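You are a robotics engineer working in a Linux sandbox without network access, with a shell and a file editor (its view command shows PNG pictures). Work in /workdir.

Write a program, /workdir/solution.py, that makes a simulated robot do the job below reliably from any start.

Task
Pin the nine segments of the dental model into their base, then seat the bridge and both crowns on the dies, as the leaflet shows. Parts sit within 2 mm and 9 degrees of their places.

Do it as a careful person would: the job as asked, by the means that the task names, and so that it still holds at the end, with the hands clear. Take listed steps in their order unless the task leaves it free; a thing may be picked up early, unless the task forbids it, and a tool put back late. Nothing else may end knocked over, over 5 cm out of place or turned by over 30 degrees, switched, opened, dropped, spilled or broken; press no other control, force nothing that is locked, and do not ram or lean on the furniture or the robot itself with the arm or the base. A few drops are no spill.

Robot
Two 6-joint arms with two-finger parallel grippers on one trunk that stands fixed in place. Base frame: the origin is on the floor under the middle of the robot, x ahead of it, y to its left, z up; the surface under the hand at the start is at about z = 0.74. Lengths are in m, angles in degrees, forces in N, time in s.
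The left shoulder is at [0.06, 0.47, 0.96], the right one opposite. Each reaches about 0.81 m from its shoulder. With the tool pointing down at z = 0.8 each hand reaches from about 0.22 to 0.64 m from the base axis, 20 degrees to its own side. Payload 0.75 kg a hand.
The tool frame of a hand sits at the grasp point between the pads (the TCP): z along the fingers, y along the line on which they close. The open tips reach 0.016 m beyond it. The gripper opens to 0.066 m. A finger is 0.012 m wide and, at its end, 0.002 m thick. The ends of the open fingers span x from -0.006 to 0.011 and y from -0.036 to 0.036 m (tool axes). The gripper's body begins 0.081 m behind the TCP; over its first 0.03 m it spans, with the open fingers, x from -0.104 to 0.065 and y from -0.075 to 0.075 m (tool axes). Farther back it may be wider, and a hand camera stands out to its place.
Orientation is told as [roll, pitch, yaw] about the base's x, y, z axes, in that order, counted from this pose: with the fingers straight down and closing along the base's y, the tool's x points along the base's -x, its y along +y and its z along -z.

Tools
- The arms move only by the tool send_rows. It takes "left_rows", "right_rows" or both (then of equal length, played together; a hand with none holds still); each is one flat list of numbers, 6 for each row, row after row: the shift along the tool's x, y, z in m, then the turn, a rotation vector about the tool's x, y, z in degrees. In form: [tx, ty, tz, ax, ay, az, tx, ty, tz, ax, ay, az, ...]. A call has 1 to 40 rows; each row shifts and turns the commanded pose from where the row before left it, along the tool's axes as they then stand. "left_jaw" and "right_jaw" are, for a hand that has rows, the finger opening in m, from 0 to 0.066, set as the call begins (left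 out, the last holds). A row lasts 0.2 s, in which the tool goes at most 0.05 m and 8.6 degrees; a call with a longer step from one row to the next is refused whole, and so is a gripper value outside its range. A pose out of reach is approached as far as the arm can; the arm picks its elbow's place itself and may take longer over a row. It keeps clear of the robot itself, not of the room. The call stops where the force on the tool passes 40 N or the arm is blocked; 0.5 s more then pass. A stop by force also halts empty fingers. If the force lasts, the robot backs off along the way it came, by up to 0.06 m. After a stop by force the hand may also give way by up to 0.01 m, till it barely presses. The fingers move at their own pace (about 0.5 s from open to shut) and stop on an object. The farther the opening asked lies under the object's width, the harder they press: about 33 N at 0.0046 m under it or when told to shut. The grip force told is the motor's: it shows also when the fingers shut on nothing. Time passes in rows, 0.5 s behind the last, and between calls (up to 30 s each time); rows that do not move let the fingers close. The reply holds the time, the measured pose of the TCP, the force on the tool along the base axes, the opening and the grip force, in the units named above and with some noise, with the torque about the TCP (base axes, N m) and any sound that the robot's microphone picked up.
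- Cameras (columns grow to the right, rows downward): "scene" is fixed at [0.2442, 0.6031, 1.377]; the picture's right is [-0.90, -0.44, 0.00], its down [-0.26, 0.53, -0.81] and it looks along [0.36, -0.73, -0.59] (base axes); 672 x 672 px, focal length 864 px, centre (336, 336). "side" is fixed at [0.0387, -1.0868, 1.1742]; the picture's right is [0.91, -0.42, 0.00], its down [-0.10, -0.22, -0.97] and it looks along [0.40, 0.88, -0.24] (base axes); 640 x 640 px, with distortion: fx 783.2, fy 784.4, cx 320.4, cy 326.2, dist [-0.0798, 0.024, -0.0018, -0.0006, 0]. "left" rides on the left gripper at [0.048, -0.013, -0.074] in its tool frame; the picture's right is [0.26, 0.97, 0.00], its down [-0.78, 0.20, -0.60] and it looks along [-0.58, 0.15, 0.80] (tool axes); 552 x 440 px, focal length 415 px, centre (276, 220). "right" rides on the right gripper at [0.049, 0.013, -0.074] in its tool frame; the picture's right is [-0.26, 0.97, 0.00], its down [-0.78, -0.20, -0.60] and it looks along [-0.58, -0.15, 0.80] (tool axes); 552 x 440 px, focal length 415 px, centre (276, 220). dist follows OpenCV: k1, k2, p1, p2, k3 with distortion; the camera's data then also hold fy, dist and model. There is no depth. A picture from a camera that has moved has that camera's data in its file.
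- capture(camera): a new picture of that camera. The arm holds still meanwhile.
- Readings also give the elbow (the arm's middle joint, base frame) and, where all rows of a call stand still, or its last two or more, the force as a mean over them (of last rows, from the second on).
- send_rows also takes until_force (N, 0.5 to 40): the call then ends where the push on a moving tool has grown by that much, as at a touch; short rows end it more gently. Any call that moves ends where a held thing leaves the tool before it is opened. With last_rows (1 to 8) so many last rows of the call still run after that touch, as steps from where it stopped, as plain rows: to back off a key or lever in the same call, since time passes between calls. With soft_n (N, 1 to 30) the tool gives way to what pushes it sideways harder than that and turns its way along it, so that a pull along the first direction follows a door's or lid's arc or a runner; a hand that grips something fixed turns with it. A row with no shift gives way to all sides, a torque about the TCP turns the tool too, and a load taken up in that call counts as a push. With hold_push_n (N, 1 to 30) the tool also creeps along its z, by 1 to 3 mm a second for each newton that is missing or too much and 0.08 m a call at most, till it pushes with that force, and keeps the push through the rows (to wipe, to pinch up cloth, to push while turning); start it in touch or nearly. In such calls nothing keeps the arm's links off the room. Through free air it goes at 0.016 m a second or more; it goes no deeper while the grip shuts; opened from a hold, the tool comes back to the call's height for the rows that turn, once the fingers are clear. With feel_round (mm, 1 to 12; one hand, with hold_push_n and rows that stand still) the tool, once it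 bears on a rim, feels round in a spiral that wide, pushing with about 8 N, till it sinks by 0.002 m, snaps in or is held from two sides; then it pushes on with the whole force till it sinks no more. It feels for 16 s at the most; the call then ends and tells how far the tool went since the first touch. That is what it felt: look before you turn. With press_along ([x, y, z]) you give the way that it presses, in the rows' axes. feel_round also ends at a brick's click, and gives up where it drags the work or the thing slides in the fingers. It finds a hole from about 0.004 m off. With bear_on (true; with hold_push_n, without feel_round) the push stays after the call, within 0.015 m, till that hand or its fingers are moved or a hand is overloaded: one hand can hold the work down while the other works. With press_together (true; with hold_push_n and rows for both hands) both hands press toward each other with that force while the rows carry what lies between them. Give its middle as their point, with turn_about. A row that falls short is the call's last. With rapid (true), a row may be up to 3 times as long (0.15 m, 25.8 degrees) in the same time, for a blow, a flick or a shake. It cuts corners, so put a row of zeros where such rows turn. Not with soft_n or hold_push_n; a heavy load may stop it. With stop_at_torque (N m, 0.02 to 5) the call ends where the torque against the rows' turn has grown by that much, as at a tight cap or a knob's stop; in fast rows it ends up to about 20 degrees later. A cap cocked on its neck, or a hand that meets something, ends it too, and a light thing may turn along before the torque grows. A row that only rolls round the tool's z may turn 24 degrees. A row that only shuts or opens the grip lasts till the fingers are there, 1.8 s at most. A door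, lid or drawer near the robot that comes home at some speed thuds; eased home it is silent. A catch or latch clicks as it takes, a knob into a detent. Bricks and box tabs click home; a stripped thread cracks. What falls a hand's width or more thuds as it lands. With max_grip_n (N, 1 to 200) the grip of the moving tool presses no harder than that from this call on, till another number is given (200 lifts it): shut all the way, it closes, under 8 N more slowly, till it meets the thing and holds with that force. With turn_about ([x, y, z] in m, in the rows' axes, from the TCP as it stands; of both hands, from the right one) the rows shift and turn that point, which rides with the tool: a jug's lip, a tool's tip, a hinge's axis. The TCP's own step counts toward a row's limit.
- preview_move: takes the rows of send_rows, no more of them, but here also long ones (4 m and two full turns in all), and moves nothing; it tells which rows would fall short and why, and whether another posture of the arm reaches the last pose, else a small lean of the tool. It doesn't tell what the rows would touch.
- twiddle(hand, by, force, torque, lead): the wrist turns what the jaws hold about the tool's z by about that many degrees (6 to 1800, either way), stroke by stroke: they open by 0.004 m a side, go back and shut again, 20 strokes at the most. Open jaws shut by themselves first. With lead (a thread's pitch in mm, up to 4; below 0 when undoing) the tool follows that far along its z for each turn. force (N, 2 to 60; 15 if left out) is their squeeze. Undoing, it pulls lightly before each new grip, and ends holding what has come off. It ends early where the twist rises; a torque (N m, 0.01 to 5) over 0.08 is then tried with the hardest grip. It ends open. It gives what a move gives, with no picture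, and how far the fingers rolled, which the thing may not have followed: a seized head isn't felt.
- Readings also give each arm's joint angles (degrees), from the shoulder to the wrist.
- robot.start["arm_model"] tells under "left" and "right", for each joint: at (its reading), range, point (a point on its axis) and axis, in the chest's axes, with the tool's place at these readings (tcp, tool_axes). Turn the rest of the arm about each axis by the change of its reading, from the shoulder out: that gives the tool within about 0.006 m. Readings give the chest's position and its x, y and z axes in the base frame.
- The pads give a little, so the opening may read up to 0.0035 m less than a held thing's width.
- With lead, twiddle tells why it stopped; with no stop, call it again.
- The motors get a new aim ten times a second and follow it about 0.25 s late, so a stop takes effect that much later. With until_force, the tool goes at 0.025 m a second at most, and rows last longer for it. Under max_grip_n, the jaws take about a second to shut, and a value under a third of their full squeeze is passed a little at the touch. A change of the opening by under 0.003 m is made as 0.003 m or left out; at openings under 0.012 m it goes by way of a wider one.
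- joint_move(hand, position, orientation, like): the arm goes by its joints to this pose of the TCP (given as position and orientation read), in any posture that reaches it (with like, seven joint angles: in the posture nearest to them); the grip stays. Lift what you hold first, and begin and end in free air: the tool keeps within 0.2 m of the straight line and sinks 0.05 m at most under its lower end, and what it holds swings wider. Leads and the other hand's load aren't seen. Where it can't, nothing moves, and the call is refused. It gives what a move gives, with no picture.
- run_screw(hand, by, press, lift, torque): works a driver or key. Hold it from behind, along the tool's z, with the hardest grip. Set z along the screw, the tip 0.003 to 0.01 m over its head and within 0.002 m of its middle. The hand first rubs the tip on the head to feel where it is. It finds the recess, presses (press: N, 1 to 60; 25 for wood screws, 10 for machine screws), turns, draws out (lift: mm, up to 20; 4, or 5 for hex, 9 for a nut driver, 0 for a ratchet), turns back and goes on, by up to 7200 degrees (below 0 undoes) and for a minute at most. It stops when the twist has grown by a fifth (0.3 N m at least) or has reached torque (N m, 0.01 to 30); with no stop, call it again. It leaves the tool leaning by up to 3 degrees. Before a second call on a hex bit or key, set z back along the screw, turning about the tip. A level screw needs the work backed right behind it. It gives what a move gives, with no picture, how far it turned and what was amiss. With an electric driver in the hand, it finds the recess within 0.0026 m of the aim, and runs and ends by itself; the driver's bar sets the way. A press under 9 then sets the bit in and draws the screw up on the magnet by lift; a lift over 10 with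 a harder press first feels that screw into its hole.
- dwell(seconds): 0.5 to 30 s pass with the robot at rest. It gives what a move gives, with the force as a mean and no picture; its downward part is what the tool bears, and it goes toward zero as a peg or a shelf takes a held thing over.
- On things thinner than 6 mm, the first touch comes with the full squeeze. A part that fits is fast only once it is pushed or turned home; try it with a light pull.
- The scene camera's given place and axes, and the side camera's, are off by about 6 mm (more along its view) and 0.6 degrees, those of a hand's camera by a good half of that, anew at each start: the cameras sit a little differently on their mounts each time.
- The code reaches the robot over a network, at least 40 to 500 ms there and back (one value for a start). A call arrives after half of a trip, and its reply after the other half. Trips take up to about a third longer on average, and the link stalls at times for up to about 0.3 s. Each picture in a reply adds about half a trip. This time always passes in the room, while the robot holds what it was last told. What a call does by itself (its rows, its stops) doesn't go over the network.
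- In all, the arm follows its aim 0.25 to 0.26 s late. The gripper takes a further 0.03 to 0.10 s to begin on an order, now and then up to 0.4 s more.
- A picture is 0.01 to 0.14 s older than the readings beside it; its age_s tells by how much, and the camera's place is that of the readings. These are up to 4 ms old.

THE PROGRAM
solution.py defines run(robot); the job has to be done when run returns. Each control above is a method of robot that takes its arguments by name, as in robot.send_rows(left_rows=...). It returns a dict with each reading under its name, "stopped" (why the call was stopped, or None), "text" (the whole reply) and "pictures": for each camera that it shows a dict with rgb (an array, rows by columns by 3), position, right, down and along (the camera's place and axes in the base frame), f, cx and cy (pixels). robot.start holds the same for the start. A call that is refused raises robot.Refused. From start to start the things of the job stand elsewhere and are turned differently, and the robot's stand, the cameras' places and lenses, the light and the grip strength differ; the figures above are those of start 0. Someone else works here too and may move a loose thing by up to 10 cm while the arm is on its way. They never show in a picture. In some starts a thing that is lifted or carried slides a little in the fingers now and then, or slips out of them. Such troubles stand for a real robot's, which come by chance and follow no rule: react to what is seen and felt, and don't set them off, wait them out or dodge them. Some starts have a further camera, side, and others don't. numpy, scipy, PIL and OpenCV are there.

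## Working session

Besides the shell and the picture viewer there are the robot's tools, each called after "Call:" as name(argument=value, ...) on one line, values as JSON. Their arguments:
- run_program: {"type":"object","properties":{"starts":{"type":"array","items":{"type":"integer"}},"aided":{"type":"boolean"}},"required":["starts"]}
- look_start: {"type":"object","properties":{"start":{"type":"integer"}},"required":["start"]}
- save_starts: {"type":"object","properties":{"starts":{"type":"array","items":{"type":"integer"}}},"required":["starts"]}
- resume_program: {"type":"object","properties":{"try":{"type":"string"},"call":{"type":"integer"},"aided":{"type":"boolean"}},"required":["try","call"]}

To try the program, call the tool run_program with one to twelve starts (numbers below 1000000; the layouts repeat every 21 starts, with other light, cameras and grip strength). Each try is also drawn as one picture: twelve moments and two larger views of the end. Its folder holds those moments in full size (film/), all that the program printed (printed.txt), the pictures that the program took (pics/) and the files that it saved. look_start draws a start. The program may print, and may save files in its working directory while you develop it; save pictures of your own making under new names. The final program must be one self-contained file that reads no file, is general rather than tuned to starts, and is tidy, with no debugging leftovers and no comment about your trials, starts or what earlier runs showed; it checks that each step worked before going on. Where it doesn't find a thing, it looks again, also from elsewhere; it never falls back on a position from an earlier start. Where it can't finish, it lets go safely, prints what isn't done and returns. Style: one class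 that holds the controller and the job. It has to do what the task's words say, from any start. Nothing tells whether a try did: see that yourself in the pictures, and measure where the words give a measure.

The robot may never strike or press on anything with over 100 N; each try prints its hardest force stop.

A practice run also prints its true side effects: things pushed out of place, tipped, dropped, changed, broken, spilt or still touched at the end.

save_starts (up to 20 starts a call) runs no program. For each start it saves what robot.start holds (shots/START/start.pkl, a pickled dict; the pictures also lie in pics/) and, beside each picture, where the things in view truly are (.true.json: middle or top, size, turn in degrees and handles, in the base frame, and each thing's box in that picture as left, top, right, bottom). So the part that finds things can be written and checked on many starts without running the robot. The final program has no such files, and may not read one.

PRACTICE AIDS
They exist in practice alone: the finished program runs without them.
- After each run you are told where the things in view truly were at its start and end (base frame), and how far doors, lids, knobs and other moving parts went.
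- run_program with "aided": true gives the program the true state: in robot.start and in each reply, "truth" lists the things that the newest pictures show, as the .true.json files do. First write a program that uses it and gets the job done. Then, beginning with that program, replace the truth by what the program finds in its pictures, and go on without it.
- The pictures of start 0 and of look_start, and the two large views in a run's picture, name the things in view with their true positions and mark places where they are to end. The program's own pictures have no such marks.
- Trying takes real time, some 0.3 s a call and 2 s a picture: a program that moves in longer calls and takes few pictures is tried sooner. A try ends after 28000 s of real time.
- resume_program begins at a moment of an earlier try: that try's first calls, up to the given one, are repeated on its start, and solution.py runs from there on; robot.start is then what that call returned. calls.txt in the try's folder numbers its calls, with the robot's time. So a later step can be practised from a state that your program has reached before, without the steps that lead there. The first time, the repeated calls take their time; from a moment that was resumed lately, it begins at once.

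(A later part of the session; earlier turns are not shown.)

```bash
cd /workdir && sed -n 985,1435p job.py
```

```text
    def oddness(self, name, picture, points, numbers):
        """How far the picture shows a lone spot of a part's colour at each point of a map; NaN where it shows none of
        the surface there."""
        camera = self.world(picture.camera)
        pixels = project(picture, put(inverse(camera), points))
        visible = in_view(picture, pixels)
        hits, _ = cast(self.screens(name, picture), camera[:3, 3], unit(points[visible] - camera[:3, 3]))
        visible[visible] = hits[:, 0] == numbers[visible]
        level = np.log(colours_at(cv2.GaussianBlur(picture.image, (0, 0), 1.2), pixels) + 10)
        change, seen = np.zeros_like(level), np.zeros(numbers.shape, np.float32)
        for number in np.unique(numbers):
            mask = cv2.erode(np.float32(visible & (numbers == number)), np.ones((5, 5)))
            around = cv2.blur(level * mask[..., None], (25, 25)) / (cv2.blur(mask, (25, 25))[..., None] + 1e-4)
            change += mask[..., None] * (level - around) * (1 if number < 0 else .3)
            seen += mask
        odd = cv2.blur(agreement(change, np.float32(SHAPES[name].solids[0].tint)), (3, 3))
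        clutter = np.maximum(odd, .35 * cv2.blur(np.abs(change).mean(2), (3, 3)))
        ring = cv2.circle(np.zeros((35, 35), np.uint8), (17, 17), 16, 1, 2)
        return np.where(seen, cv2.dilate(odd, np.ones((5, 5))) - cv2.dilate(clutter, ring), np.nan)

    def gloss(self, name, picture):
        """A merit for how far the picture is busy with glints within a part's outline, and dark in its mouths."""
        place, camera = self.world(name), self.world(picture.camera)
        middle = project(picture, put(inverse(camera) @ place, SHAPES[name].middle))
        pixels = middle + box(range(-48, 49, 2), range(-48, 49, 2), [0])[:, :2]
        hits, tints = cast([(place, SHAPES[name])], camera[:3, 3], rays_through(picture, pixels) @ camera[:3, :3].T)
        level, peak = (np.log(colours_at(image, pixels[None])[0] + 10).mean(1)
                       for image in (picture.image, cv2.dilate(picture.image, np.ones((3, 3)))))
        busy, dark = np.tanh((peak - level) / .15) - .5, np.tanh((np.median(level) - peak - .3) / .2)
        return .4 * busy @ (hits[:, 0] == 0) + .3 * dark @ (tints == TINT['dark']).all(1)

    def try_places(self, name, picture, places, shift, turn):
        """Fits a loose part to a picture from each of some places. Returns the merits and poses of the fits."""
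        part, before, merits, glosses, fits = PARTS[name], self.snapshot(), [], [], []
        for place in places:
            self.assume_lying(name, place, shift, turn)
            share = self.observe(name, picture, least=0)
            fits.append(self.world(name))
            free = clearance(self.things(without=[name]), put(fits[-1], part.shape.points[::5]) + 2 * UP) > 0
            merits.append((share * free - part.least_share) * self.outline(picture, [name]).weights.sum())
            glosses.append(self.gloss(name, picture) if part.dies else 0.)
            self.restore(before)
        return np.add(merits, glosses) - max(glosses), np.array(fits)

    # ---------------------------------------------------------------------------------------------- moving

    def note(self, reply):
        """Takes in new readings. What was learnt of an arm in one posture fades as it moves to another."""
        self.reply = reply
        for hand in SIDE:
            joints = read_joints(reply, hand)
            travel, self.joints[hand] = np.abs(joints - self.joints[hand]), joints
            keep = np.exp(-max(travel.sum() - .006, 0) / 3)
            self.local[hand] = step(keep * gap(np.eye(4), self.local[hand]))
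            self.covariance[SLOT[hand]] *= keep
            self.covariance[:, SLOT[hand]] *= keep
            self.loosen(hand, (1 - keep ** 2) * SWAY)
            self.trail_doubt[hand] += np.diag(min(travel.max(), .4) ** 1.4 * np.r_[.004, [.016] * 5, [.004] * 6]) ** 2

    def joints_for(self, hand, tool):
        """The readings at which the tool truly has this pose."""
        joints = solve_arm(hand, tool @ inverse(self.local[hand]))
        if joints is None:
            raise Trouble(f'a pose is out of the {hand} arm\'s reach')
        return joints - self.offsets[hand]

    def lead(self, hand, goal, ways):
        """The command that holds the joints at a goal against their weight, and against friction along the ways."""
        command = goal + trail_terms(hand, goal, ways) @ self.trail[hand]
        command[2] = max(command[2], np.radians(14))
        return command

    def learn_trail(self, hand, start, ways):
        """Notes how far the joints that slid stayed behind their command."""
        joints, doubt, commanded = self.joints[hand], self.trail_doubt[hand], solve_arm(hand, self.command[hand])
        if commanded is None:
            return
        rows = trail_terms(hand, joints, ways)
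        surprise = commanded - joints - rows @ self.trail[hand]
        slid = (np.abs(ways) == 1) & ((ways * (joints - start) > np.radians(.15)) | (ways * surprise > 0))
        tool, twists, _ = forward(hand, joints)
        scatter = np.linalg.solve(adjoint(inverse(tool)) @ twists, spread(.45, .2) ** .5)[slid]
        rows, noise = rows[slid], scatter @ scatter.T + np.radians(.025) ** 2 * np.eye(slid.sum())
        gain = doubt @ rows.T @ np.linalg.inv(rows @ doubt @ rows.T + noise)
        self.trail[hand] += gain @ surprise[slid]
        doubt -= gain @ rows @ doubt

    def order(self, control, **arguments):
        """Calls one of the robot's controls and takes in its reply."""
        try:
            self.note(control(**arguments))
        except self.robot.Refused as refusal:
            raise Trouble(f'a move was refused ({refusal})') from None
        if self.reply['stopped']:
            self.command = {hand: forward(hand, self.joints[hand])[0] for hand in SIDE}
            raise Trouble(f'a move was stopped ({self.reply["stopped"]})')

    def set_jaws(self, hand, opening, rows=3, **options):
        self.order(self.robot.send_rows, **{hand + '_rows': [0.] * 6 * rows, hand + '_jaw': opening / 1e3}, **options)

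    def shut(self, hand, force):
        """Shuts the jaws, or changes their squeeze. The plaster is brittle: it stands only one firm grip."""
        self.set_jaws(hand, 0, rows=8, max_grip_n=force)

    def command_joints(self, hand, joints):
        """Sets an arm's command: by the joints, which is the more exact, or by rows where the hands are to meet."""
        tool, before = forward(hand, joints)[0], self.command[hand]
        position = (tool[:3, 3] / 1e3).round(4).tolist()
        orientation = Rotation.from_matrix(tool[:3, :3] @ DOWN).as_euler('xyz', degrees=True).round(1).tolist()
        tool = self.command[hand] = tool_from(position, orientation)
        if min(np.linalg.norm((each - self.command[OTHER[hand]])[:3, 3]) for each in (before, tool)) > MEETING:
            self.order(self.robot.joint_move, hand=hand, position=position, orientation=orientation,
                       like=np.insert(np.degrees(joints), 2, 0).tolist())
            return
        way, rows = gap(before, tool), []
        count = int(max(np.linalg.norm(way[:3]) / 12, np.degrees(np.linalg.norm(way[3:])) / 4)) + 2
        for start, end in zip(range(count), range(1, count + 1)):
            rows += list(gap(step(way * start / count), step(way * end / count)) * np.repeat([1e-3, np.degrees(1)], 3))
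        self.order(self.robot.send_rows, **{hand + '_rows': rows})

    def swing(self, hand, tool):
        """A move by the joints through free air."""
        goal = self.joints_for(hand, tool)
        self.leaning[hand] = np.sign(goal - self.joints[hand])
        self.command_joints(hand, self.lead(hand, goal, self.leaning[hand]))

    def move(self, hand, tool, learn=False):
        """A short straight move. Where the shoulder has to turn back, the joints first take up their slack, so that
        all set off together."""
        start, goal = self.joints[hand], self.joints_for(hand, tool)
        ways = np.clip((goal - start) / DECISIVE * 8, -1, 1)
        if ways[1] * self.leaning[hand][1] < -.5:
            self.command_joints(hand, self.lead(hand, start, ways * [.5, .75, .2, 0, 0, 0]))
        self.command_joints(hand, self.lead(hand, goal, ways))
        self.leaning[hand] = ways
        if learn:
            if np.linalg.norm(put(self.world(hand), NIB) - put(tool, NIB)) > 9:
                raise Trouble(f'the {hand} hand is held up')
            self.learn_trail(hand, start, ways)

    def turn_joints(self, hand, turns):
        """Turns some joints a little. The others get a command amid their friction, where its scatter is not felt."""
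        self.leaning[hand] = np.where(turns, np.sign(turns), -.2 * self.leaning[hand])
        self.command_joints(hand, self.lead(hand, self.joints[hand] + turns, self.leaning[hand]))

    def rates(self, hand, point):
        """How a point of the hand moves and turns with each joint."""
        return adjoint(at(*-point)) @ forward(hand, self.joints[hand] + self.offsets[hand])[1]

    def way_up(self, hand, tool, pivot, rise):
        """The tool's twist for a rise of the pivot, with just so much of a turn about it that no joint rests on
        the way: a resting joint sticks, and would keep its error."""
        turns = np.radians(.4) * np.array(list(product(range(-6, 7), repeat=3)))
        ways, joints = np.c_[np.tile(rise, (len(turns), 1)), turns] @ adjoint(at(*pivot)).T, self.joints_for(hand, tool)
        changes = ways @ np.linalg.inv(forward(hand, joints)[1]).T
        stretch = np.maximum(np.degrees(joints + changes)[:, 1] - 65, 0)
        merits = np.abs(changes / DECISIVE).min(1).clip(max=1.3) - 10 * np.linalg.norm(turns, axis=1) - stretch / 4
        return adjoint(inverse(tool)) @ ways[merits.argmax()]

    def stroke(self, hand, tool, way):
        """Goes up the way and down it to a pose. Like strokes trail alike, so each teaches the next."""
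        self.move(hand, tool @ step(way), learn=np.linalg.norm(gap(self.world(hand), tool)[:3]) < 5)
        self.move(hand, tool, learn=True)
        return np.linalg.norm(put(self.world(hand), NIB) - put(tool, NIB))

    def lift(self, hand, height):
        start = self.world(hand)
        for rise in (12, height):
            self.move(hand, within_reach(hand, raised(start, rise), 4))

    def apart(self, hand, tools, other_tool):
        """The least room between the hands, truly and by their readings, which the robot's own guard goes by."""
        def read(side, tool):
            return forward(side, self.joints_for(side, tool))[0]
        room = np.inf
        for mine, other in ((tools, other_tool), ([read(hand, tool) for tool in tools], read(OTHER[hand], other_tool))):
            body = [piece for tool in mine for piece in whole_hand(tool, 30)]
            room = min(room, clearance(body, cloud(whole_hand(other, 66), 6)))
        return room

    def route(self, hand, tool):
        """Stops on a way to a pose that leads over the top of everything on the bench."""
        def high(place):
            return within_reach(hand, raised(place, max(0., CRUISE - self.lowest(hand, place))), 12)

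        def off_trunk(place):
            x, y, _ = cloud(whole_hand(place, 66), 4).T
            return at(max(0., NEAR_EDGE + 45 - x[np.abs(y) < 260].min(initial=np.inf)), 0, 0) @ place
        start = self.world(hand)
        first, last = (self.joints_for(hand, high(place)) + self.offsets[hand] for place in (start, tool))
        count = int(np.degrees(np.abs(last - first) * [1, 1, 1, 1, 1, .5]).max() / 22) + 1
        stops = [high(forward(hand, joints)[0] @ self.local[hand]) for joints in np.linspace(first, last, count + 1)]
        stops[1:-1] = map(off_trunk, stops[1:-1])
        rising, sinking = stops[0][2, 3] > start[2, 3] + 8, stops[-1][2, 3] > tool[2, 3] + 8
        return stops[:int(rising)] + stops[1:count + int(sinking)] + [tool]

    def travel(self, hand, tool, opening=None, meeting=False):
        """Goes to a pose and sets the jaws on the way. Unless the hands are to meet, the other makes way where it
        has to; tells whether it did."""
        stops, other = self.route(hand, tool), OTHER[hand]
        in_the_way = not meeting and clearance([piece for stop in stops for piece in whole_hand(stop, 66)],
                                               cloud(whole_hand(self.world(other), 66), 6)) < 18
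        if in_the_way:
            for stop in self.route(other, self.lookout(other)):
                self.swing(other, stop)
        for stop in stops[:-1]:
            self.swing(hand, stop)
        if opening is not None and abs(opening - self.opening(hand)) > 3:
            self.set_jaws(hand, opening)
        self.swing(hand, tool)
        self.order(self.robot.dwell, seconds=.5)
        return in_the_way

    def lowest(self, hand, tool):
        """How low a hand in a pose reaches, with what it holds."""
        held = [(raised(tool @ self.local[name], 6), SHAPES[name]) for name in self.held_by(hand)]
        return cloud(whole_hand(tool, 30) + held)[:, 2].min()

    # -------------------------------------------------------------------------------------------- planning

    def looking_at(self, hand, target, azimuth, tilt, distance, low=8.):
        """The tool pose that shows the target a little beyond the middle of the picture, clear of the fingers."""
        ahead = put(self.local[hand + ' camera'], rotation_of([np.radians(low), 0, 0]) @ (distance * UP))
        tools = [pose(aimed(azimuth, lean), target) @ at(*-ahead) for lean in range(tilt, 46, 3)]
        return next((tool for tool in tools if reach_left(hand, tool) > 25), tools[-1])

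    def strain(self, hand, tools):
        """A cost that rises toward the ends of the arm's reach and the wrist's straight posture."""
        cost = 0.
        for tool in tools:
            joints = solve_arm(hand, tool) if reach_left(hand, tool) > 3 else None
            if joints is None:
                return np.inf
            _, upper, bend, _, wrist, roll = np.degrees(joints - self.offsets[hand])
            if upper > 67 or not 18 < bend < 133 or wrist > 117 or abs(roll) > 160:
                return np.inf
            cost = max(cost, 60 / reach_left(hand, tool) + max(0., 25 - wrist) / 4 + max(0., upper - 63) / 3
                       + max(0., bend - 122) / 4)
        return cost

    def reaching(self, hand, grip, *places):
        """The strain of holding a part in each of some places, and over them."""
        return self.strain(hand, [raised(place @ grip.tool, height) for place in places for height in (0, 40)])

    def choices(self, name, hand, rest, *sources):
        """(cost, grip) of a hand's grips on a part in a rest, for its seat and for the sources, best first."""
        seat, options = self.world('base') @ PARTS[name].seat, []
        for grip in grips(name, rest):
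            cost = grip.cost + steepness(grip)
            if cost < HOPELESS:
                options.append((cost + self.reaching(hand, grip, seat, *sources) + self.whim(), grip))
        return sorted(options, key=lambda option: option[0])

    def whim(self):
        """After mishaps chance has a say in all plans, so that the same is not tried again and again."""
        return min(self.mishaps, 3) * self.random.random()

    def crowding(self, name, grip, points):
        """A cost for the room that a grip lacks at the part's seat."""
        tool = self.world('base') @ PARTS[name].seat @ grip.tool
        if put(grip.tool, FINGERTIP)[:, 2].min() < .5 or overlap([(tool, PALM)], points, 6) > 0:
            return np.inf
        height, depth = release_height(tool, grip.width, points), PARTS[name].depth
        return (6 * max(height - 1, 0) + 150 * max(height - .66 * depth, 0)) / depth

    def open_width(self, name, grip):
        return loosened(grip.width) if self.parent[name] == 'base' else min(grip.width + 15, 66)

    def has_room(self, tool, opening, points):
        return overlap(fingers(tool, opening), points, .5) < 0 and overlap([(tool, PALM)], points, 6) < 0

    def plan_grip(self, name, source=None):
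        """The best hand and grip for both taking and setting a part; the cost is infinite if there is none."""
        source, points = self.world(name) if source is None else source, self.obstacles(name)
        best = SimpleNamespace(cost=np.inf, hand=PARTS[name].hand, grip=None)
        for hand in [PARTS[name].hand] if self.parent[name] == PARTS[name].support else SIDE:
            for cost, grip in self.choices(name, hand, rest_of(name, source), source):
                if cost >= best.cost:
                    break
                cost += self.crowding(name, grip, points)
                if cost < best.cost and self.has_room(source @ grip.tool, self.open_width(name, grip), points):
                    best = SimpleNamespace(cost=cost, hand=hand, grip=grip)
        return best

    def setters(self, name, hand, rest, points, count):
        """(cost, grip) of a hand's best grips for setting a part that it takes from a rest."""
        options = []
        for cost, grip in self.choices(name, hand, rest):
            if cost > HOPELESS or sum(price < cost + 1 for price, _ in options) >= count:
                break
            options.append((cost + self.crowding(name, grip, points), grip))
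        return sorted(options, key=lambda option: option[0])[:count]

    def takers(self, name, hand, points):
        """The ways in which a hand could take a part from the other and set it. Crowns are too small for that."""
        return [] if PARTS[name].dies else self.setters(name, hand, None, points, 80)[::4]

    def prospects(self, name, points):
        """For each rest of a part (cost, hand, grip) of the best ways to get it from there into its seat."""
        found = [[] for _ in rests(name)]
        for hand in SIDE:
            takers = self.takers(name, OTHER[hand], points)
            for options, rest in zip(found, (rest_of(name, place) for place in rests(name))):
                firmest = sorted(grips(name, rest), key=lambda grip: grip.cost)[:60:3]
                passes = [(grip.cost + taker_for(grip, takers)[0] + PASSING, grip) for grip in firmest]
                options += [(cost, hand, grip) for cost, grip in self.setters(name, hand, rest, points, 6) + passes
                            if cost < HOPELESS]
        return found

    def plan_lay(self, name, holds):
        """Picks one of some (hand, grip) pairs, and a tool pose at which to let a part go on a free spot of the bench,
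        so that it comes to lie the best way for being taken again."""
        shape, points = SHAPES[name], self.obstacles(name)
        yards = [yard for yard in box(range(270, 451, 30), range(-420, 421, 60), [BENCH])
                 if np.linalg.norm((points - yard)[:, :2], axis=1).min() > 70]
        onward, best = self.prospects(name, points), SimpleNamespace(cost=np.inf)
        for _ in range(6000):
            hand, grip = holds[self.random.integers(len(holds))]
            tool = pose(aimed(self.random.uniform(0, 360), self.random.uniform(-40, 75)))
            place = tool @ inverse(grip.tool)
            heights = [cloud(bodies)[:, 2].min() for bodies in (
                [(place, shape)], fingers(raised(tool, 1), grip.width + 14), [(raised(tool, -6), PALM)])]
            spot = yards[self.random.integers(len(yards))] - [*put(place, shape.middle)[:2], min(heights) - 2]
            tool, place = at(*spot) @ tool, at(*spot) @ place
            number, rest, sureness = settle(name, place)
            cost = grip.cost + (heights[0] - min(heights)) / 3 + 5 * (1 - sureness) + self.reaching(hand, grip, place)
            if cost < best.cost:
                # A rest from which the seat can't be reached is still the better the more upright it is.
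                cost += min([HOPELESS + 10 * (1 - rest[2, 2])]
                            + [price + self.reaching(side, each, rest) for price, side, each in onward[number]])
            if cost < best.cost and self.has_room(tool, grip.width + 14, points):
                best = SimpleNamespace(cost=cost, hand=hand, grip=grip, tool=tool, rest=rest)
        if best.cost == np.inf:
            raise Trouble(f'there is no place to lay the {name} down')
        return best

    def plan_pick(self, name):
        """The hand and grip with which to take a loose part: to set it, else to pass it to the other hand, else to
        lay it down in a better way. The grip is None where no firm one is to be had."""
        source, points, best = self.world(name), self.obstacles(name), self.plan_grip(name)
        if best.cost < AWKWARD:
            return best
        holds = [(grip.cost + self.reaching(hand, grip, source) + self.whim(), hand, grip)
                 for hand, grip in product(SIDE, grips(name, rest_of(name, source)))]
        holds = [(cost, hand, grip) for cost, hand, grip in sorted(holds, key=lambda hold: hold[0])
                 if cost < HOPELESS and self.has_room(source @ grip.tool, self.open_width(name, grip), points)][:100]
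        takers = {hand: self.takers(name, OTHER[hand], points) for hand in SIDE}
        for cost, hand, grip in holds:
            cost += taker_for(grip, takers[hand])[0] + PASSING
            if cost < best.cost:
                best = SimpleNamespace(cost=cost, hand=hand, grip=grip)
        if best.cost < HOPELESS:
            return best
        if not holds:
            return SimpleNamespace(cost=np.inf, grip=None)
        return self.plan_lay(name, [(hand, grip) for cost, hand, grip in holds if cost < holds[0][0] + 4])

    def plan_tow(self, name):
        """A hand, any pinch of it on a loose part, and a way over the bench to a nearer and freer place."""
        place, points, others = self.world(name), self.obstacles(name), self.things(without=[name])
        body, middle = put(place, SHAPES[name].points), put(place, SHAPES[name].middle)
        hand, pinches = nearer_hand(middle), []
        for azimuth, tilt in product(range(0, 360, 15), (0, 20, 35, 42, 48)):
            spot = put(at(*middle[:2], max(body[:, 2].min(), BENCH), azimuth), (tilt / 12, 0, 0))
            tool = skimming(spot, azimuth, tilt)
            across, width, _ = pinch(body, tool)
            grip = SimpleNamespace(tool=inverse(place) @ tool @ at(0, across, 0), width=width)
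            cost = width / 4 + self.reaching(hand, grip, place) + self.whim()
            if width > 2 and cost < np.inf and self.has_room(place @ grip.tool, self.open_width(name, grip), points):
                pinches.append((cost, grip))
        ways = [put(at(0, 0, 0, turn), (length, 0, 0)) for turn, length in product(range(0, 360, 20), (30, 60, 90))]
        ways.sort(key=lambda way: np.linalg.norm(middle + way - (380, 220 * SIDE[hand], BENCH))
                  - 3 * min(clearance(others, body[::9] + way), 50))
        for way, (_, grip) in product(ways, sorted(pinches, key=lambda option: option[0])[:8]):
            stops = [at(*way * share) @ place for share in np.linspace(0, 1, 4)]
            if self.reaching(hand, grip, stops[-1]) < np.inf and all(
                    clearance(others, put(raised(stop, 2), SHAPES[name].points[::9])) > 0
                    and self.has_room(stop @ grip.tool, self.open_width(name, grip), points) for stop in stops):
                return hand, grip, way
        raise Trouble(f'there is no way to hold the {name}')

    def plan_meeting(self, name, tools):
        """A place in the air for a part at which each hand, from its own side, can have its pose on it."""
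        points, options = self.obstacles(name), []
        for rotation in Rotation.random(6000, self.random).as_matrix():
            place = pose(rotation, self.random.uniform((340, -90, 900), (480, 90, 990)))
            wrists = {hand: put(place @ tool, -WRIST * UP) for hand, tool in tools.items()}
            if wrists['left'][1] - wrists['right'][1] > 170:
                options.append((sum(self.strain(hand, [place @ tool, place @ at(0, 0, 30) @ tool @ at(0, 0, -80)])
                                    for hand, tool in tools.items()) - rotation[2, 2], place))
        for cost, place in sorted(options, key=lambda option: option[0]):
            behind = [place @ tool @ at(0, 0, -60) for tool in tools.values()]
            if cost < np.inf and all(self.has_room(tool, 40, points) for tool in behind):
                return place
        raise Trouble(f'there is no place at which to pass the {name} over')

    def plan_turn(self, name):
        """A place for a support, a little turned and shifted, at which its parts are best in reach, and a grip
        across the support that brings it there."""
        hand, shape, start = SUPPORTS[name].hand, SHAPES[name], self.world(name)
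        parts = [part for part in PARTS if self.parent[part] == name]
        others = self.things(without=[name, *parts])

        def room(place):
            points = put(place, shape.points[::3])
            return np.minimum([clearance(others, points), FAR_EDGE - points[:, 0].max()], 15)
        options = []
        for turn, (x, y) in product((-20, -10, 0, 10, 20), product((-22, 0, 22), repeat=2)):
            place = at(x, y, 0) @ start @ at(0, 0, 0, turn)
            if np.all(room(place) >= room(start)):
                costs = [self.choices(part, hand, None, place @ self.local[part])[0][0] for part in parts]
                options.append((sum(costs) + abs(turn) / 50 + np.hypot(x, y) / 100, place))
        points = cloud(others, 3)
        handles = [at(0, 0, BENCH + 3 - start[2, 3]) @ pose(aimed(azimuth, tilt)) @ at(*-NIB)
                   for azimuth, tilt in product((0, 180), (15, 25, 35))]
        for cost, place in sorted(options, key=lambda option: option[0]):
            strains = [self.reaching(hand, SimpleNamespace(tool=handle), start, place)
                       if all(overlap(whole_hand(each @ handle, 66), points, 2) < 0 for each in (start, place))
                       else np.inf for handle in handles]
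            if cost + min(strains) < np.inf:
                return place, handles[np.argmin(strains)]
        self.turned.add(name)
        raise Trouble(f'there is no better place for the {name}')

    def plan_view(self, hand, name, place, tilts, other_eye=None, other_tool=None):
        """A pose from which a hand has a clear view of a part in a place: from another side than the other eye, and
        past the other hand at its work."""
        shape, points = SHAPES[name], self.obstacles(name)[::3]
        target, marks = put(place, shape.middle), put(place, shape.points[shape.points[:, 2] >= 0][::25])
        work = [] if other_tool is None else [raised(other_tool, height) for height in (0, 25, 45)]
        screens = self.things(without=[name]) + (whole_hand(other_tool, 8) if work else []) + [(place, shape)]
        other_sight = np.zeros(3) if other_eye is None else unit(other_eye - target)
        options = []
        for turn, tilt, distance in product(range(-45, 61, 15), tilts, (190, 230, 280, 340)):
            view = self.looking_at(hand, target, bearing(hand, target) - SIDE[hand] * turn, tilt, distance)
            eye = put(view, self.local[hand + ' camera'][:3, 3])
            cost = distance / 100 + self.strain(hand, [view]) / 4 + 4 * (unit(eye - target) @ other_sight) ** 2
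            options.append((cost + self.whim() / 3, view, eye))
        best = np.inf, None
        for cost, view, eye in sorted(options, key=lambda option: option[0]):
            if cost >= best[0]:
                break
            if overlap(whole_hand(view, 66), points, 18) < 0 and (not work or self.apart(OTHER[hand], work, view) > 28):
                cost += 4 * np.mean(cast(screens, eye, unit(marks - eye))[0][:, 0] != len(screens) - 1)
                best = min(best, (cost, view), key=lambda option: option[0])
        if best[1] is None:
            raise Trouble(f'there is no place from which to watch the {name}')
        return best[1]

    # --------------------------------------------------------------------------------------------- the work
```

```bash
cd /workdir && sed -n 1,20p job.py; sed -n 83,92p job.py; sed -n 160,178p job.py; sed -n 242,528p job.py
```

```text
"""Pins the nine segments of a dental model into their base, then seats the bridge and the crowns.

Lengths are in mm and poses are 4 x 4 matrices. One Kalman filter holds the poses of all things together with
the errors of the arms; it is fed by fitting the outlines of solid models to the hand cameras' pictures. While
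one hand sets a part, the other watches it from the side.
"""
from functools import lru_cache
from itertools import chain, product
from types import SimpleNamespace

import cv2
import numpy as np
from scipy.spatial import ConvexHull
from scipy.spatial.transform import Rotation

# ---------------------------------------------------------------------------------------------------- geometry

UP = np.array([0., 0., 1.])
DOWN = np.diag([-1., 1., -1.])


# -------------------------------------------------------------------------------------------------------- arms

SIDE = {'left': 1, 'right': -1}
OTHER = {'left': 'right', 'right': 'left'}
UPPER_ARM, FOREARM, WRIST = np.hypot(60, 300), 300., 199.7
SAG, FRICTION = np.radians([[0, -1.35, -.4, 0, -.2, 0], [.25, .85, .35, .18, .2, .26]])
DECISIVE = np.radians([.35, .5, .6, .7, .7, .7])
JOINT_RANGE = np.radians([[-170, 170], [-100, 69.5], [4, 175], [-170, 170], [3, 124], [-170, 170]])

    joints = np.radians(np.delete(reply[hand + '_joint angles'], 2))
    read = tool_from(reply[hand + '_position'], reply[hand + '_orientation'])
    tool, twists, elbow = forward(hand, joints)
    weights = np.r_[1, 1, 1, np.full(3, np.degrees(1))]
    rows = np.vstack([weights[:, None] * adjoint(inverse(tool)) @ twists, np.degrees(np.eye(6)),
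                      (adjoint(at(*-elbow)) @ twists)[:3] * [1, 1, 0, 0, 0, 0]])
    misses = np.r_[weights * gap(tool, read), np.zeros(6), np.array(reply[hand + '_elbow']) * 1e3 - elbow]
    return joints + np.linalg.lstsq(rows, misses, rcond=None)[0]


# ------------------------------------------------------------------------------------------------ solid models

# What sets a colour off from the pale bench, as weights of red, green and blue and of a change either way (gloss).
TINT = {'pale': (0, 0, 0, 0), 'dark': (-1 / 3, -1 / 3, -1 / 3, 0), 'tan': (.5, .5, -1, 0), 'red': (1, -.7, -.3, 0),
        'green': (-.7, .8, -.4, 0), 'blue': (-.6, -.5, .8, 0), 'purple': (.3, -1, .5, 0),
        'gold': (.4, .3, -1, .3), 'silver': (-.08, -.08, -.08, .6), 'white': (0, 0, 0, .35),
        'glazed': (-.12, -.12, -.12, .7)}


# A segment's x runs along the arch, its y toward the tongue, and z = 0 is its sole. Its gum is a profile swept
# through (x, y, turn) stations; teeth are (x, y, half length, half width, height, turn); a die has
# (x, y, stump radius, collar radius); the first pin is the thick one.
TOOTH = ((0, .88), (.32, 1.01), (.62, 1.), (.96, .74), (1., .58))
SHOULDER, STUMP_TOP = 15., 20.
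CROSS_PINS = ((0, -3.56), (0, 3.56))
SEGMENTS = {
    'front teeth segment': dict(
        seat=(-23.14, -2.76, -75.61), stand='left stand', slot=(-16.27, 2.81), pins=((-12.28, 3.62), (13.25, 2.42)),
        stations=((-14.9, 6.7, 1.04), (-10.67, 1.08, .68), (-5.56, -2.04, .34), (0, -3.05, 0), (5.44, -2.12, -.3),
                  (10.88, .38, -.62), (16.4, 4.78, -.75)),
        teeth=((-13.15, 4.42, 3.25, 2.63, 7.7, .95), (-7.73, -.61, 4.25, 2.73, 8.4, .55),
               (.35, -2.68, 4.38, 2.7, 8.4, -.03), (7.57, -.97, 3.31, 2.63, 7.7, -.41),
               (13.59, 2.68, 3.88, 3.47, 8.35, -.67))),
    'canine segment': dict(
        seat=(-17.12, 15.62, -142.87), stand='left stand', slot=(30.16, 0), pins=CROSS_PINS,
        stations=((-3.5, 0, .09), (3.5, 0, -.11)), teeth=((0, 0, 3.9, 3.73, 8.4, 0),)),
    'purple die': dict(
        seat=(-10.8, -19.38, -27.36), stand='right stand', slot=(-35.9, 0), pins=CROSS_PINS,
        stations=((-3.63, 0, .08), (3.63, 0, -.07)), die=(0, .14, 1.97, 3.53)),
    'premolar segment': dict(
        seat=(-7.09, 20.92, -156.76), stand='right stand', slot=(-71.38, 0), pins=((-3.51, -.1), (3.45, -.13)),
        stations=((-7.4, 0, .11), (0, -.45, 0), (7.4, 0, -.13)),
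        teeth=((-3.95, -.05, 3.88, 4.62, 7.5, .03), (3.75, -.05, 3.92, 4.62, 7.6, -.05))),
    'bare ridge segment': dict(
        seat=(-3.8, -22.41, -19.94), stand='right stand', slot=(71.19, 0), pins=CROSS_PINS,
        stations=((-3.47, 0, .04), (3.47, 0, -.05))),
    'blue die': dict(
        seat=(5.49, 25.11, -168.21), stand='right stand', slot=(37.76, 0), pins=CROSS_PINS,
        stations=((-5.42, 0, .06), (5.42, 0, -.07)), die=(-.05, .14, 3.42, 5.1)),
    'red die': dict(
        seat=(5.21, -25.02, -12.48), stand='left stand', slot=(-64.4, 0), pins=CROSS_PINS,
        stations=((-5.41, 0, .06), (5.41, 0, -.06)), die=(-.05, .12, 3.42, 5.1)),
    'green die': dict(
        seat=(17.55, 26.8, -175.86), stand='left stand', slot=(64.41, 0), pins=CROSS_PINS,
        stations=((-6.28, 0, .06), (6.28, 0, -.06)), die=(.92, .08, 3.42, 5.1)),
    'back molar segment': dict(
        seat=(18.69, -26.8, -3.93), stand='right stand', slot=(0, 0), pins=((-3.81, .03), (3.96, .03)),
        stations=((-7.8, 0, .08), (0, -.3, 0), (7.9, 0, -.08)), teeth=((-2.35, 0, 5.5, 5.45, 7.15, 0),)),
}
CROWN = ((0, 4.7), (2.8, 5.12), (5.3, 5.05), (7.4, 4.5), (8.15, 3.25))
CUSPS, CUSP_RADIUS = box((-1.87, 1.87), (-1.87, 1.87), [8]), 1.5
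BRIDGE = ((-8.5, 0, ((0, 3.35), (2.8, 3.62), (5.3, 3.6), (7.4, 3.1), (7.95, 2.1))),
          (-1., -.3, ((.3, 1.4), (2.2, 2.8), (4.6, 3.55), (6.8, 3.45), (7.5, 2.9))), (8.5, 0, CROWN))


def segment(name, seat, stand, slot, pins, stations, teeth=(), die=None):
    top = 14.9 if teeth else 12.55 if die else 14.
    across, heights = np.array([(-6.77, 0), (6.77, 0), (-6.77, 10.1), (6.77, 10.1), (-4.55, top), (4.55, top)]).T
    sections = [np.c_[x + across * np.sin(a), y + across * np.cos(a), heights] for x, y, a in stations]
    pieces = [(np.vstack(pair), 'tan') for pair in zip(sections, sections[1:])]
    pieces += [(rings(*pins[0], ((0, 1.22), (-7.4, 1.22), (-11, .35))), 'tan'),
               (rings(*pins[1], ((0, .82), (-5.3, .82), (-8.7, .3))), 'tan')]
    for x, y, length, width, height, turn in teeth:
        pieces.append((rings(x, y, [(top + z * height, r * length) for z, r in TOOTH], width / length, turn), 'tan'))
    holds = [(x, y, top + .5) for x, y, *_ in teeth] or [(0, 0, 7.2)]
    if len(teeth) > 2:
        holds.append(np.mean([holds[0], holds[-1]], 0))
    if die:
        x, y, stump, collar = die
        pieces += [(rings(x, y, ((top, .9 * collar), (SHOULDER, collar)), corners=12), 'tan'),
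                   (rings(x, y, ((SHOULDER, stump), (STUMP_TOP, .87 * stump)), corners=16), name.split()[0])]
        holds = [(x, y, SHOULDER + 1.4)]
    return SimpleNamespace(shape=model(pieces), support=stand, slot=at(*slot, 0), seat=at(*seat[:2], 0, seat[2]),
                           hand=stand.split()[0], holds=holds, depth=11., pins=pins, dies=(), give=np.ones(3),
                           feet=np.c_[pins, (-11, -8.7)], free_side=-np.sign(seat[1]) * (len(teeth) < 3),
                           least_share=.5)


def stump(die):
    return np.array([*SEGMENTS[die]['die'][:2], SHOULDER])


def stump_place(die):
    return put(at(*SEGMENTS[die]['seat'][:2], 0, SEGMENTS[die]['seat'][2]), stump(die))


def mouth(x, y, radius):
    return rings(x, y, ((-.03, radius), (.2, radius)), corners=12), 'dark'


def crown(die, colour, slot):
    shape = model([(rings(0, 0, CROWN, corners=16), colour), mouth(0, 0, 3.7)])
    return SimpleNamespace(shape=shape, support='tile', hand='right',
                           slot=at(slot, 0, 0), seat=at(*stump_place(die), SEGMENTS[die]['seat'][2]), dies=(die,),
                           holds=[(0, 0, 2.2)], depth=STUMP_TOP - SHOULDER, pins=(), feet=np.zeros((1, 3)),
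                           free_side=-1, give=np.array([.08, .25, .08]), least_share=.35)


def bridge():
    dies = ('purple die', 'red die')
    small, big = map(stump_place, dies)
    yaw = np.degrees(np.arctan2(*(big - small)[1::-1]))
    pieces = [(rings(*piece, corners=16), 'silver') for piece in BRIDGE] + [mouth(-8.5, 0, 2.3), mouth(8.5, 0, 3.7)]
    return SimpleNamespace(shape=model(pieces), support='tile', hand='right',
                           slot=at(0, 0, 0, 90), seat=at(*(small + big) / 2, yaw), dies=dies,
                           holds=[(x, 0, 2.2) for x in (-6, 8.5)], depth=STUMP_TOP - SHOULDER, pins=(),
                           feet=np.array([(x, y, 0) for x, y, _ in BRIDGE[::-2]]), free_side=0,
                           give=np.array([.2, .6, .8]), least_share=.35)


# The parts in the leaflet's order.
PARTS = {name: segment(name, **sizes) for name, sizes in SEGMENTS.items()}
PARTS.update({'silver bridge': bridge(), 'gold crown': crown('blue die', 'gold', -45),
              'white crown': crown('green die', 'white', 45)})

BENCH = 740.
BLOCK = ((37.6, 32), (28.3, 40.5), (12.6, 40.3), (-24.4, 29.4), (-39.1, 13.8))
RIM = ((41.5, 34.3), (29.9, 44.5), (12.2, 44.3), (-26.7, 33.1), (-43.1, 15.5))
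HOLES = [(rings(*put(part.seat, (*pin, 0))[:2], ((-.2, radius), (.03, radius)), corners=12), 'dark')
         for part in PARTS.values() for pin, radius in zip(part.pins, (1.42, 1.02))]
STAND = model([(slab(((90, 22.5), (88.5, 24), (-88.5, 24), (-90, 22.5)), ((0, .5), (-.8, 0), (-22, 0))), 'dark')])
TILE = model([(slab(((64.9, 23.2), (64.2, 23.9), (-64.2, 23.9), (-64.9, 23.2)),
                    ((0, 1.1), (-1, 0), (-4.7, 0), (-6, .6))), 'glazed')])
BASE = model([(slab(RIM, ((-13.7, 1.15), (-15, 0), (-19.7, .5))), 'blue'),
              (slab(BLOCK, ((0, 0), (-13.7, -.25))), 'pale')] + HOLES)
FOOT = model([(box((-47, 47), (-47, 47), (-43.7, -38)), 'dark'), (rings(0, 0, ((-38, 28), (-20, 28))), 'dark')])

# What carries the parts: its model, the height of its top, the hand that looks for it, how it may be turned, and
# the weights of red, green and blue by which it stands out.
BLUISH, DARK, ACROSS = (-.5, -.4, .9), TINT['dark'][:3], range(-150, -29, 6)
SUPPORTS = {
    'base': SimpleNamespace(shape=BASE, top=BENCH + 43.7, hand='right', yaws=range(-12, 13, 6), hue=BLUISH),
    'left stand': SimpleNamespace(shape=STAND, top=BENCH + 22, hand='left', yaws=ACROSS, hue=BLUISH),
    'right stand': SimpleNamespace(shape=STAND, top=BENCH + 22, hand='right', yaws=ACROSS, hue=BLUISH),
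    'tile': SimpleNamespace(shape=TILE, top=BENCH + 6, hand='right', yaws=ACROSS, hue=DARK),
}
CROWNS = [name for name, part in PARTS.items() if len(part.dies) == 1]
SHAPES = {name: thing.shape for name, thing in {**SUPPORTS, **PARTS}.items()}

# The hand in tool axes; a finger's y counts from its pad. With the tool leaning, NIB is the fingers' lowest spot.
FINGER_ROOT = box((-15.2, 16.25), (3.85, 19.05), (-22,))
FINGERTIP = np.vstack([box((-1.25, 8.7), (0, 1.6), (16.55,)), FINGER_ROOT])
FINGER_BACK = np.vstack([FINGER_ROOT, box((-32, 32), (2, 42), (-81,))])
FINGERS = {sign: model([(piece * [1, sign, 1], 'dark') for piece in (FINGERTIP, FINGER_BACK)]) for sign in (1, -1)}
PALM = model([(piece, 'dark') for piece in (
    box((-107, -20), (-24, 24), (-135, -81)), box((-32, 32), (-75, 75), (-118, -81)),
    box((-35, 35), (-35, 35), (-240, -118)), box((30, 68), (-32, 32), (-100, -65)))], spacing=4)
NIB = np.array([8.7, 0., 16.55])
PAD_GIVE = 1.6
# Plans are weighed by costs: one that is awkward, one that is hopeless, and that of passing a part from hand to hand.
AWKWARD, HOPELESS, PASSING = 6., 18., 2.


def fingers(tool, opening):
    return [(tool @ at(0, sign * opening / 2, 0), shape) for sign, shape in FINGERS.items()]


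def whole_hand(tool, opening):
    return fingers(tool, opening) + [(tool, PALM)]


def cloud(bodies, every=1):
    return np.vstack([put(place, shape.points[::every]) for place, shape in bodies])


def overlap(bodies, points, margin):
    """How far the (pose, model) bodies must rise to be clear of the points and of the bench."""
    rise = -np.inf
    for place, shape in bodies:
        local = put(inverse(place), points)
        for solid in shape.solids:
            rise = max(rise, BENCH + margin - put(place, solid.corners)[:, 2].min(),
                       -entry(solid.planes - [0, 0, 0, margin], local, place[2, :3]).min(initial=np.inf))
    return rise


def loosened(width):
    """The least opening that lets go of a width; the jaws reach narrower ones only by way of a wider one."""
    return max(width + 4, 12)


def release_height(tool, width, points):
    """How far over this pose the fingers can let go without touching the points."""
    near = points[np.linalg.norm(points - tool[:3, 3], axis=1) < 60]
    return max(0., *(overlap(fingers(tool, opening), near, .4) for opening in np.linspace(width, loosened(width), 3)))


def pinch(points, tool):
    """Where the pads would meet a part: (middle along y, width, skew of the line between the two in degrees)."""
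    x, y, z = put(inverse(tool), points).T
    back = 16.55 - z
    between = (back > 0) & (x > -1.25 - .362 * back) & (x < 8.7 + .196 * back)
    if between.sum() < 6:
        return 0., 0., 90.
    sides = []
    for sign in (1, -1):
        out = (sign * y - .1 * back)[between]
        weights = np.exp((out - out.max()) / .2)
        sides.append(np.r_[weights @ np.c_[x, z][between] / weights.sum(), sign * out.max()])
    width = sides[0][2] - sides[1][2]
    return (sides[0][2] + sides[1][2]) / 2, width, np.degrees(np.arctan2(np.hypot(*(sides[0] - sides[1])[:2]), width))


@lru_cache(maxsize=None)
def rests(name):
    """The poses in which a part can lie on a level surface, with its middle over the origin."""
    shape, found = SHAPES[name], []
    corners = np.vstack([solid.corners for solid in shape.solids]) - shape.middle
    for *normal, offset in sorted(ConvexHull(corners).equations, key=lambda face: -face[3]):
        up = -np.array(normal)
        rocked = unit(up + .09 * box(*[(-1, 0, 1)] * 3))
        if (corners @ rocked.T).min(0).max() < offset + 1e-6 and all(rest[2, :3] @ up < .955 for rest in found):
            ahead = np.eye(3)[2 * int(abs(up[2]) < .9)]
            ahead = unit(ahead - (ahead @ up) * up)
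            found.append(pose([ahead, np.cross(up, ahead), up], -offset * UP) @ at(*-shape.middle))
    return [rest for rest in found if put(rest, shape.middle)[2] < put(found[0], shape.middle)[2] + 6]


def settle(name, place):
    """How a part that is let go in a pose will lie: the number of its rest, its pose, and how sure that is."""
    middle = SHAPES[name].middle
    efforts = np.array([(np.arccos(np.clip(rest[2, :3] @ place[2, :3], -1, 1)) + .01) * put(rest, middle)[2]
                        for rest in rests(name)])
    number = efforts.argmin()
    turn = place[:3, :3] @ rests(name)[number][:3, :3].T
    yaw = np.degrees(np.arctan2(turn[1, 0] - turn[0, 1], turn[0, 0] + turn[1, 1]))
    sureness = 1 - efforts[number] / np.sort(efforts)[1]
    return number, at(*put(place, middle)[:2], BENCH, yaw) @ rests(name)[number], sureness


def rest_of(name, place):
    """The number of the rest that a part is in; None for one that stands upright."""
    return None if place[2, 2] > .9 else settle(name, place)[0]


def skimming(spot, azimuth, tilt):
    """The tool pose with the fingertips just over a spot on a level surface."""
    return raised(pose(aimed(azimuth, tilt), spot), 1.5 + 5 * abs(np.sin(np.radians(tilt)))) @ at(5, 0, 0) @ at(*-NIB)


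def holding_poses(name, rest):
    """Tool poses at a standing part's holds, or along a lying part."""
    part = PARTS[name]
    if rest is None:
        return [pose(aimed(azimuth, tilt), hold) @ at(*-NIB)
                for azimuth, tilt, hold in product(range(0, 360, 5), range(25, 61, 5), part.holds)]
    along = [(x, y, z) for x, y, _ in part.holds[-2:] for z in np.arange(3, part.shape.points[:, 2].max() + 1, 2.5)]
    spots = np.unique(put(rests(name)[rest], along)[:, :2].round(), axis=0)
    return [skimming((*spot, 0), azimuth, tilt)
            for azimuth, tilt, spot in product(range(0, 360, 15), (-39, -35, -20, 0, 20, 35, 42, 48), spots)]


def unsteadiness(points, tool, width, lying):
    """A part that gets narrower by turning or sliding in the fingers will do so."""
    nib = put(tool, NIB)
    turns = [at(*nib, turn) @ at(*-nib) @ tool for turn in ((-12, 0, 12) if lying else (-24, 24))]
    slides = ((-2, -2.5), (2, -2.5), (0, 1)) if lying else ((0, 0),)
    widths = [pinch(points, turned @ at(x, 0, z))[1] for turned, (x, z) in product(turns, slides)]
    narrowing = max(width - min(widths) - .35, 0)
    return 8 * narrowing + 3 * np.ptp(widths[3:6]) if lying else 4 * narrowing + np.hypot(*nib[:2]) / 10


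@lru_cache(maxsize=None)
def grips(name, rest):
    """The firm grips on a part in a rest: their cost, the tool's pose in the part's axes, and the width held."""
    lying = np.eye(4) if rest is None else rests(name)[rest]
    points, found = put(lying, SHAPES[name].points), []
    without_pins = points[SHAPES[name].points[:, 2] > -.1]
    for tool in holding_poses(name, rest):
        middle, width, skew = pinch(points, tool)
        if width > 2 and skew < 20 and pinch(without_pins, tool)[1] > width - .1:
            skew = max(skew, pinch(points, raised(tool, -.7))[2])
            cost = (skew / 8) ** 2 + unsteadiness(points, tool, width, rest is not None)
            if cost < 9:
                found.append(SimpleNamespace(cost=cost, tool=inverse(lying) @ tool @ at(0, middle, 0), width=width))
    return found


def steepness(grip):
    """A cost for how far the fingers lean from the handiest angle when the part is upright."""
    tilt = np.degrees(np.arccos(np.clip(-grip.tool[2, 2], -1, 1)))
    return abs(tilt - 32) / 12 + max(tilt - 45, 0) ** 2 / 25


def taker_for(grip, takers):
    """Of some (cost, grip) pairs, the best by which a second hand can take a part that is held in a grip."""
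    giver, best = cloud(whole_hand(grip.tool, grip.width + 6), 4), (np.inf, None)
    for cost, taker in takers:
        if cost + 1 < min(best[0], HOPELESS):
            cost += 14 / max(clearance(fingers(taker.tool, taker.width + 8), giver) - 1, 1e-3)
            cost += 40 / max(clearance([(taker.tool, PALM)], giver) - 8, 1e-3)
            best = min(best, (cost, taker), key=lambda option: option[0])
    return best


# ---------------------------------------------------------------------------------------------------- pictures
```

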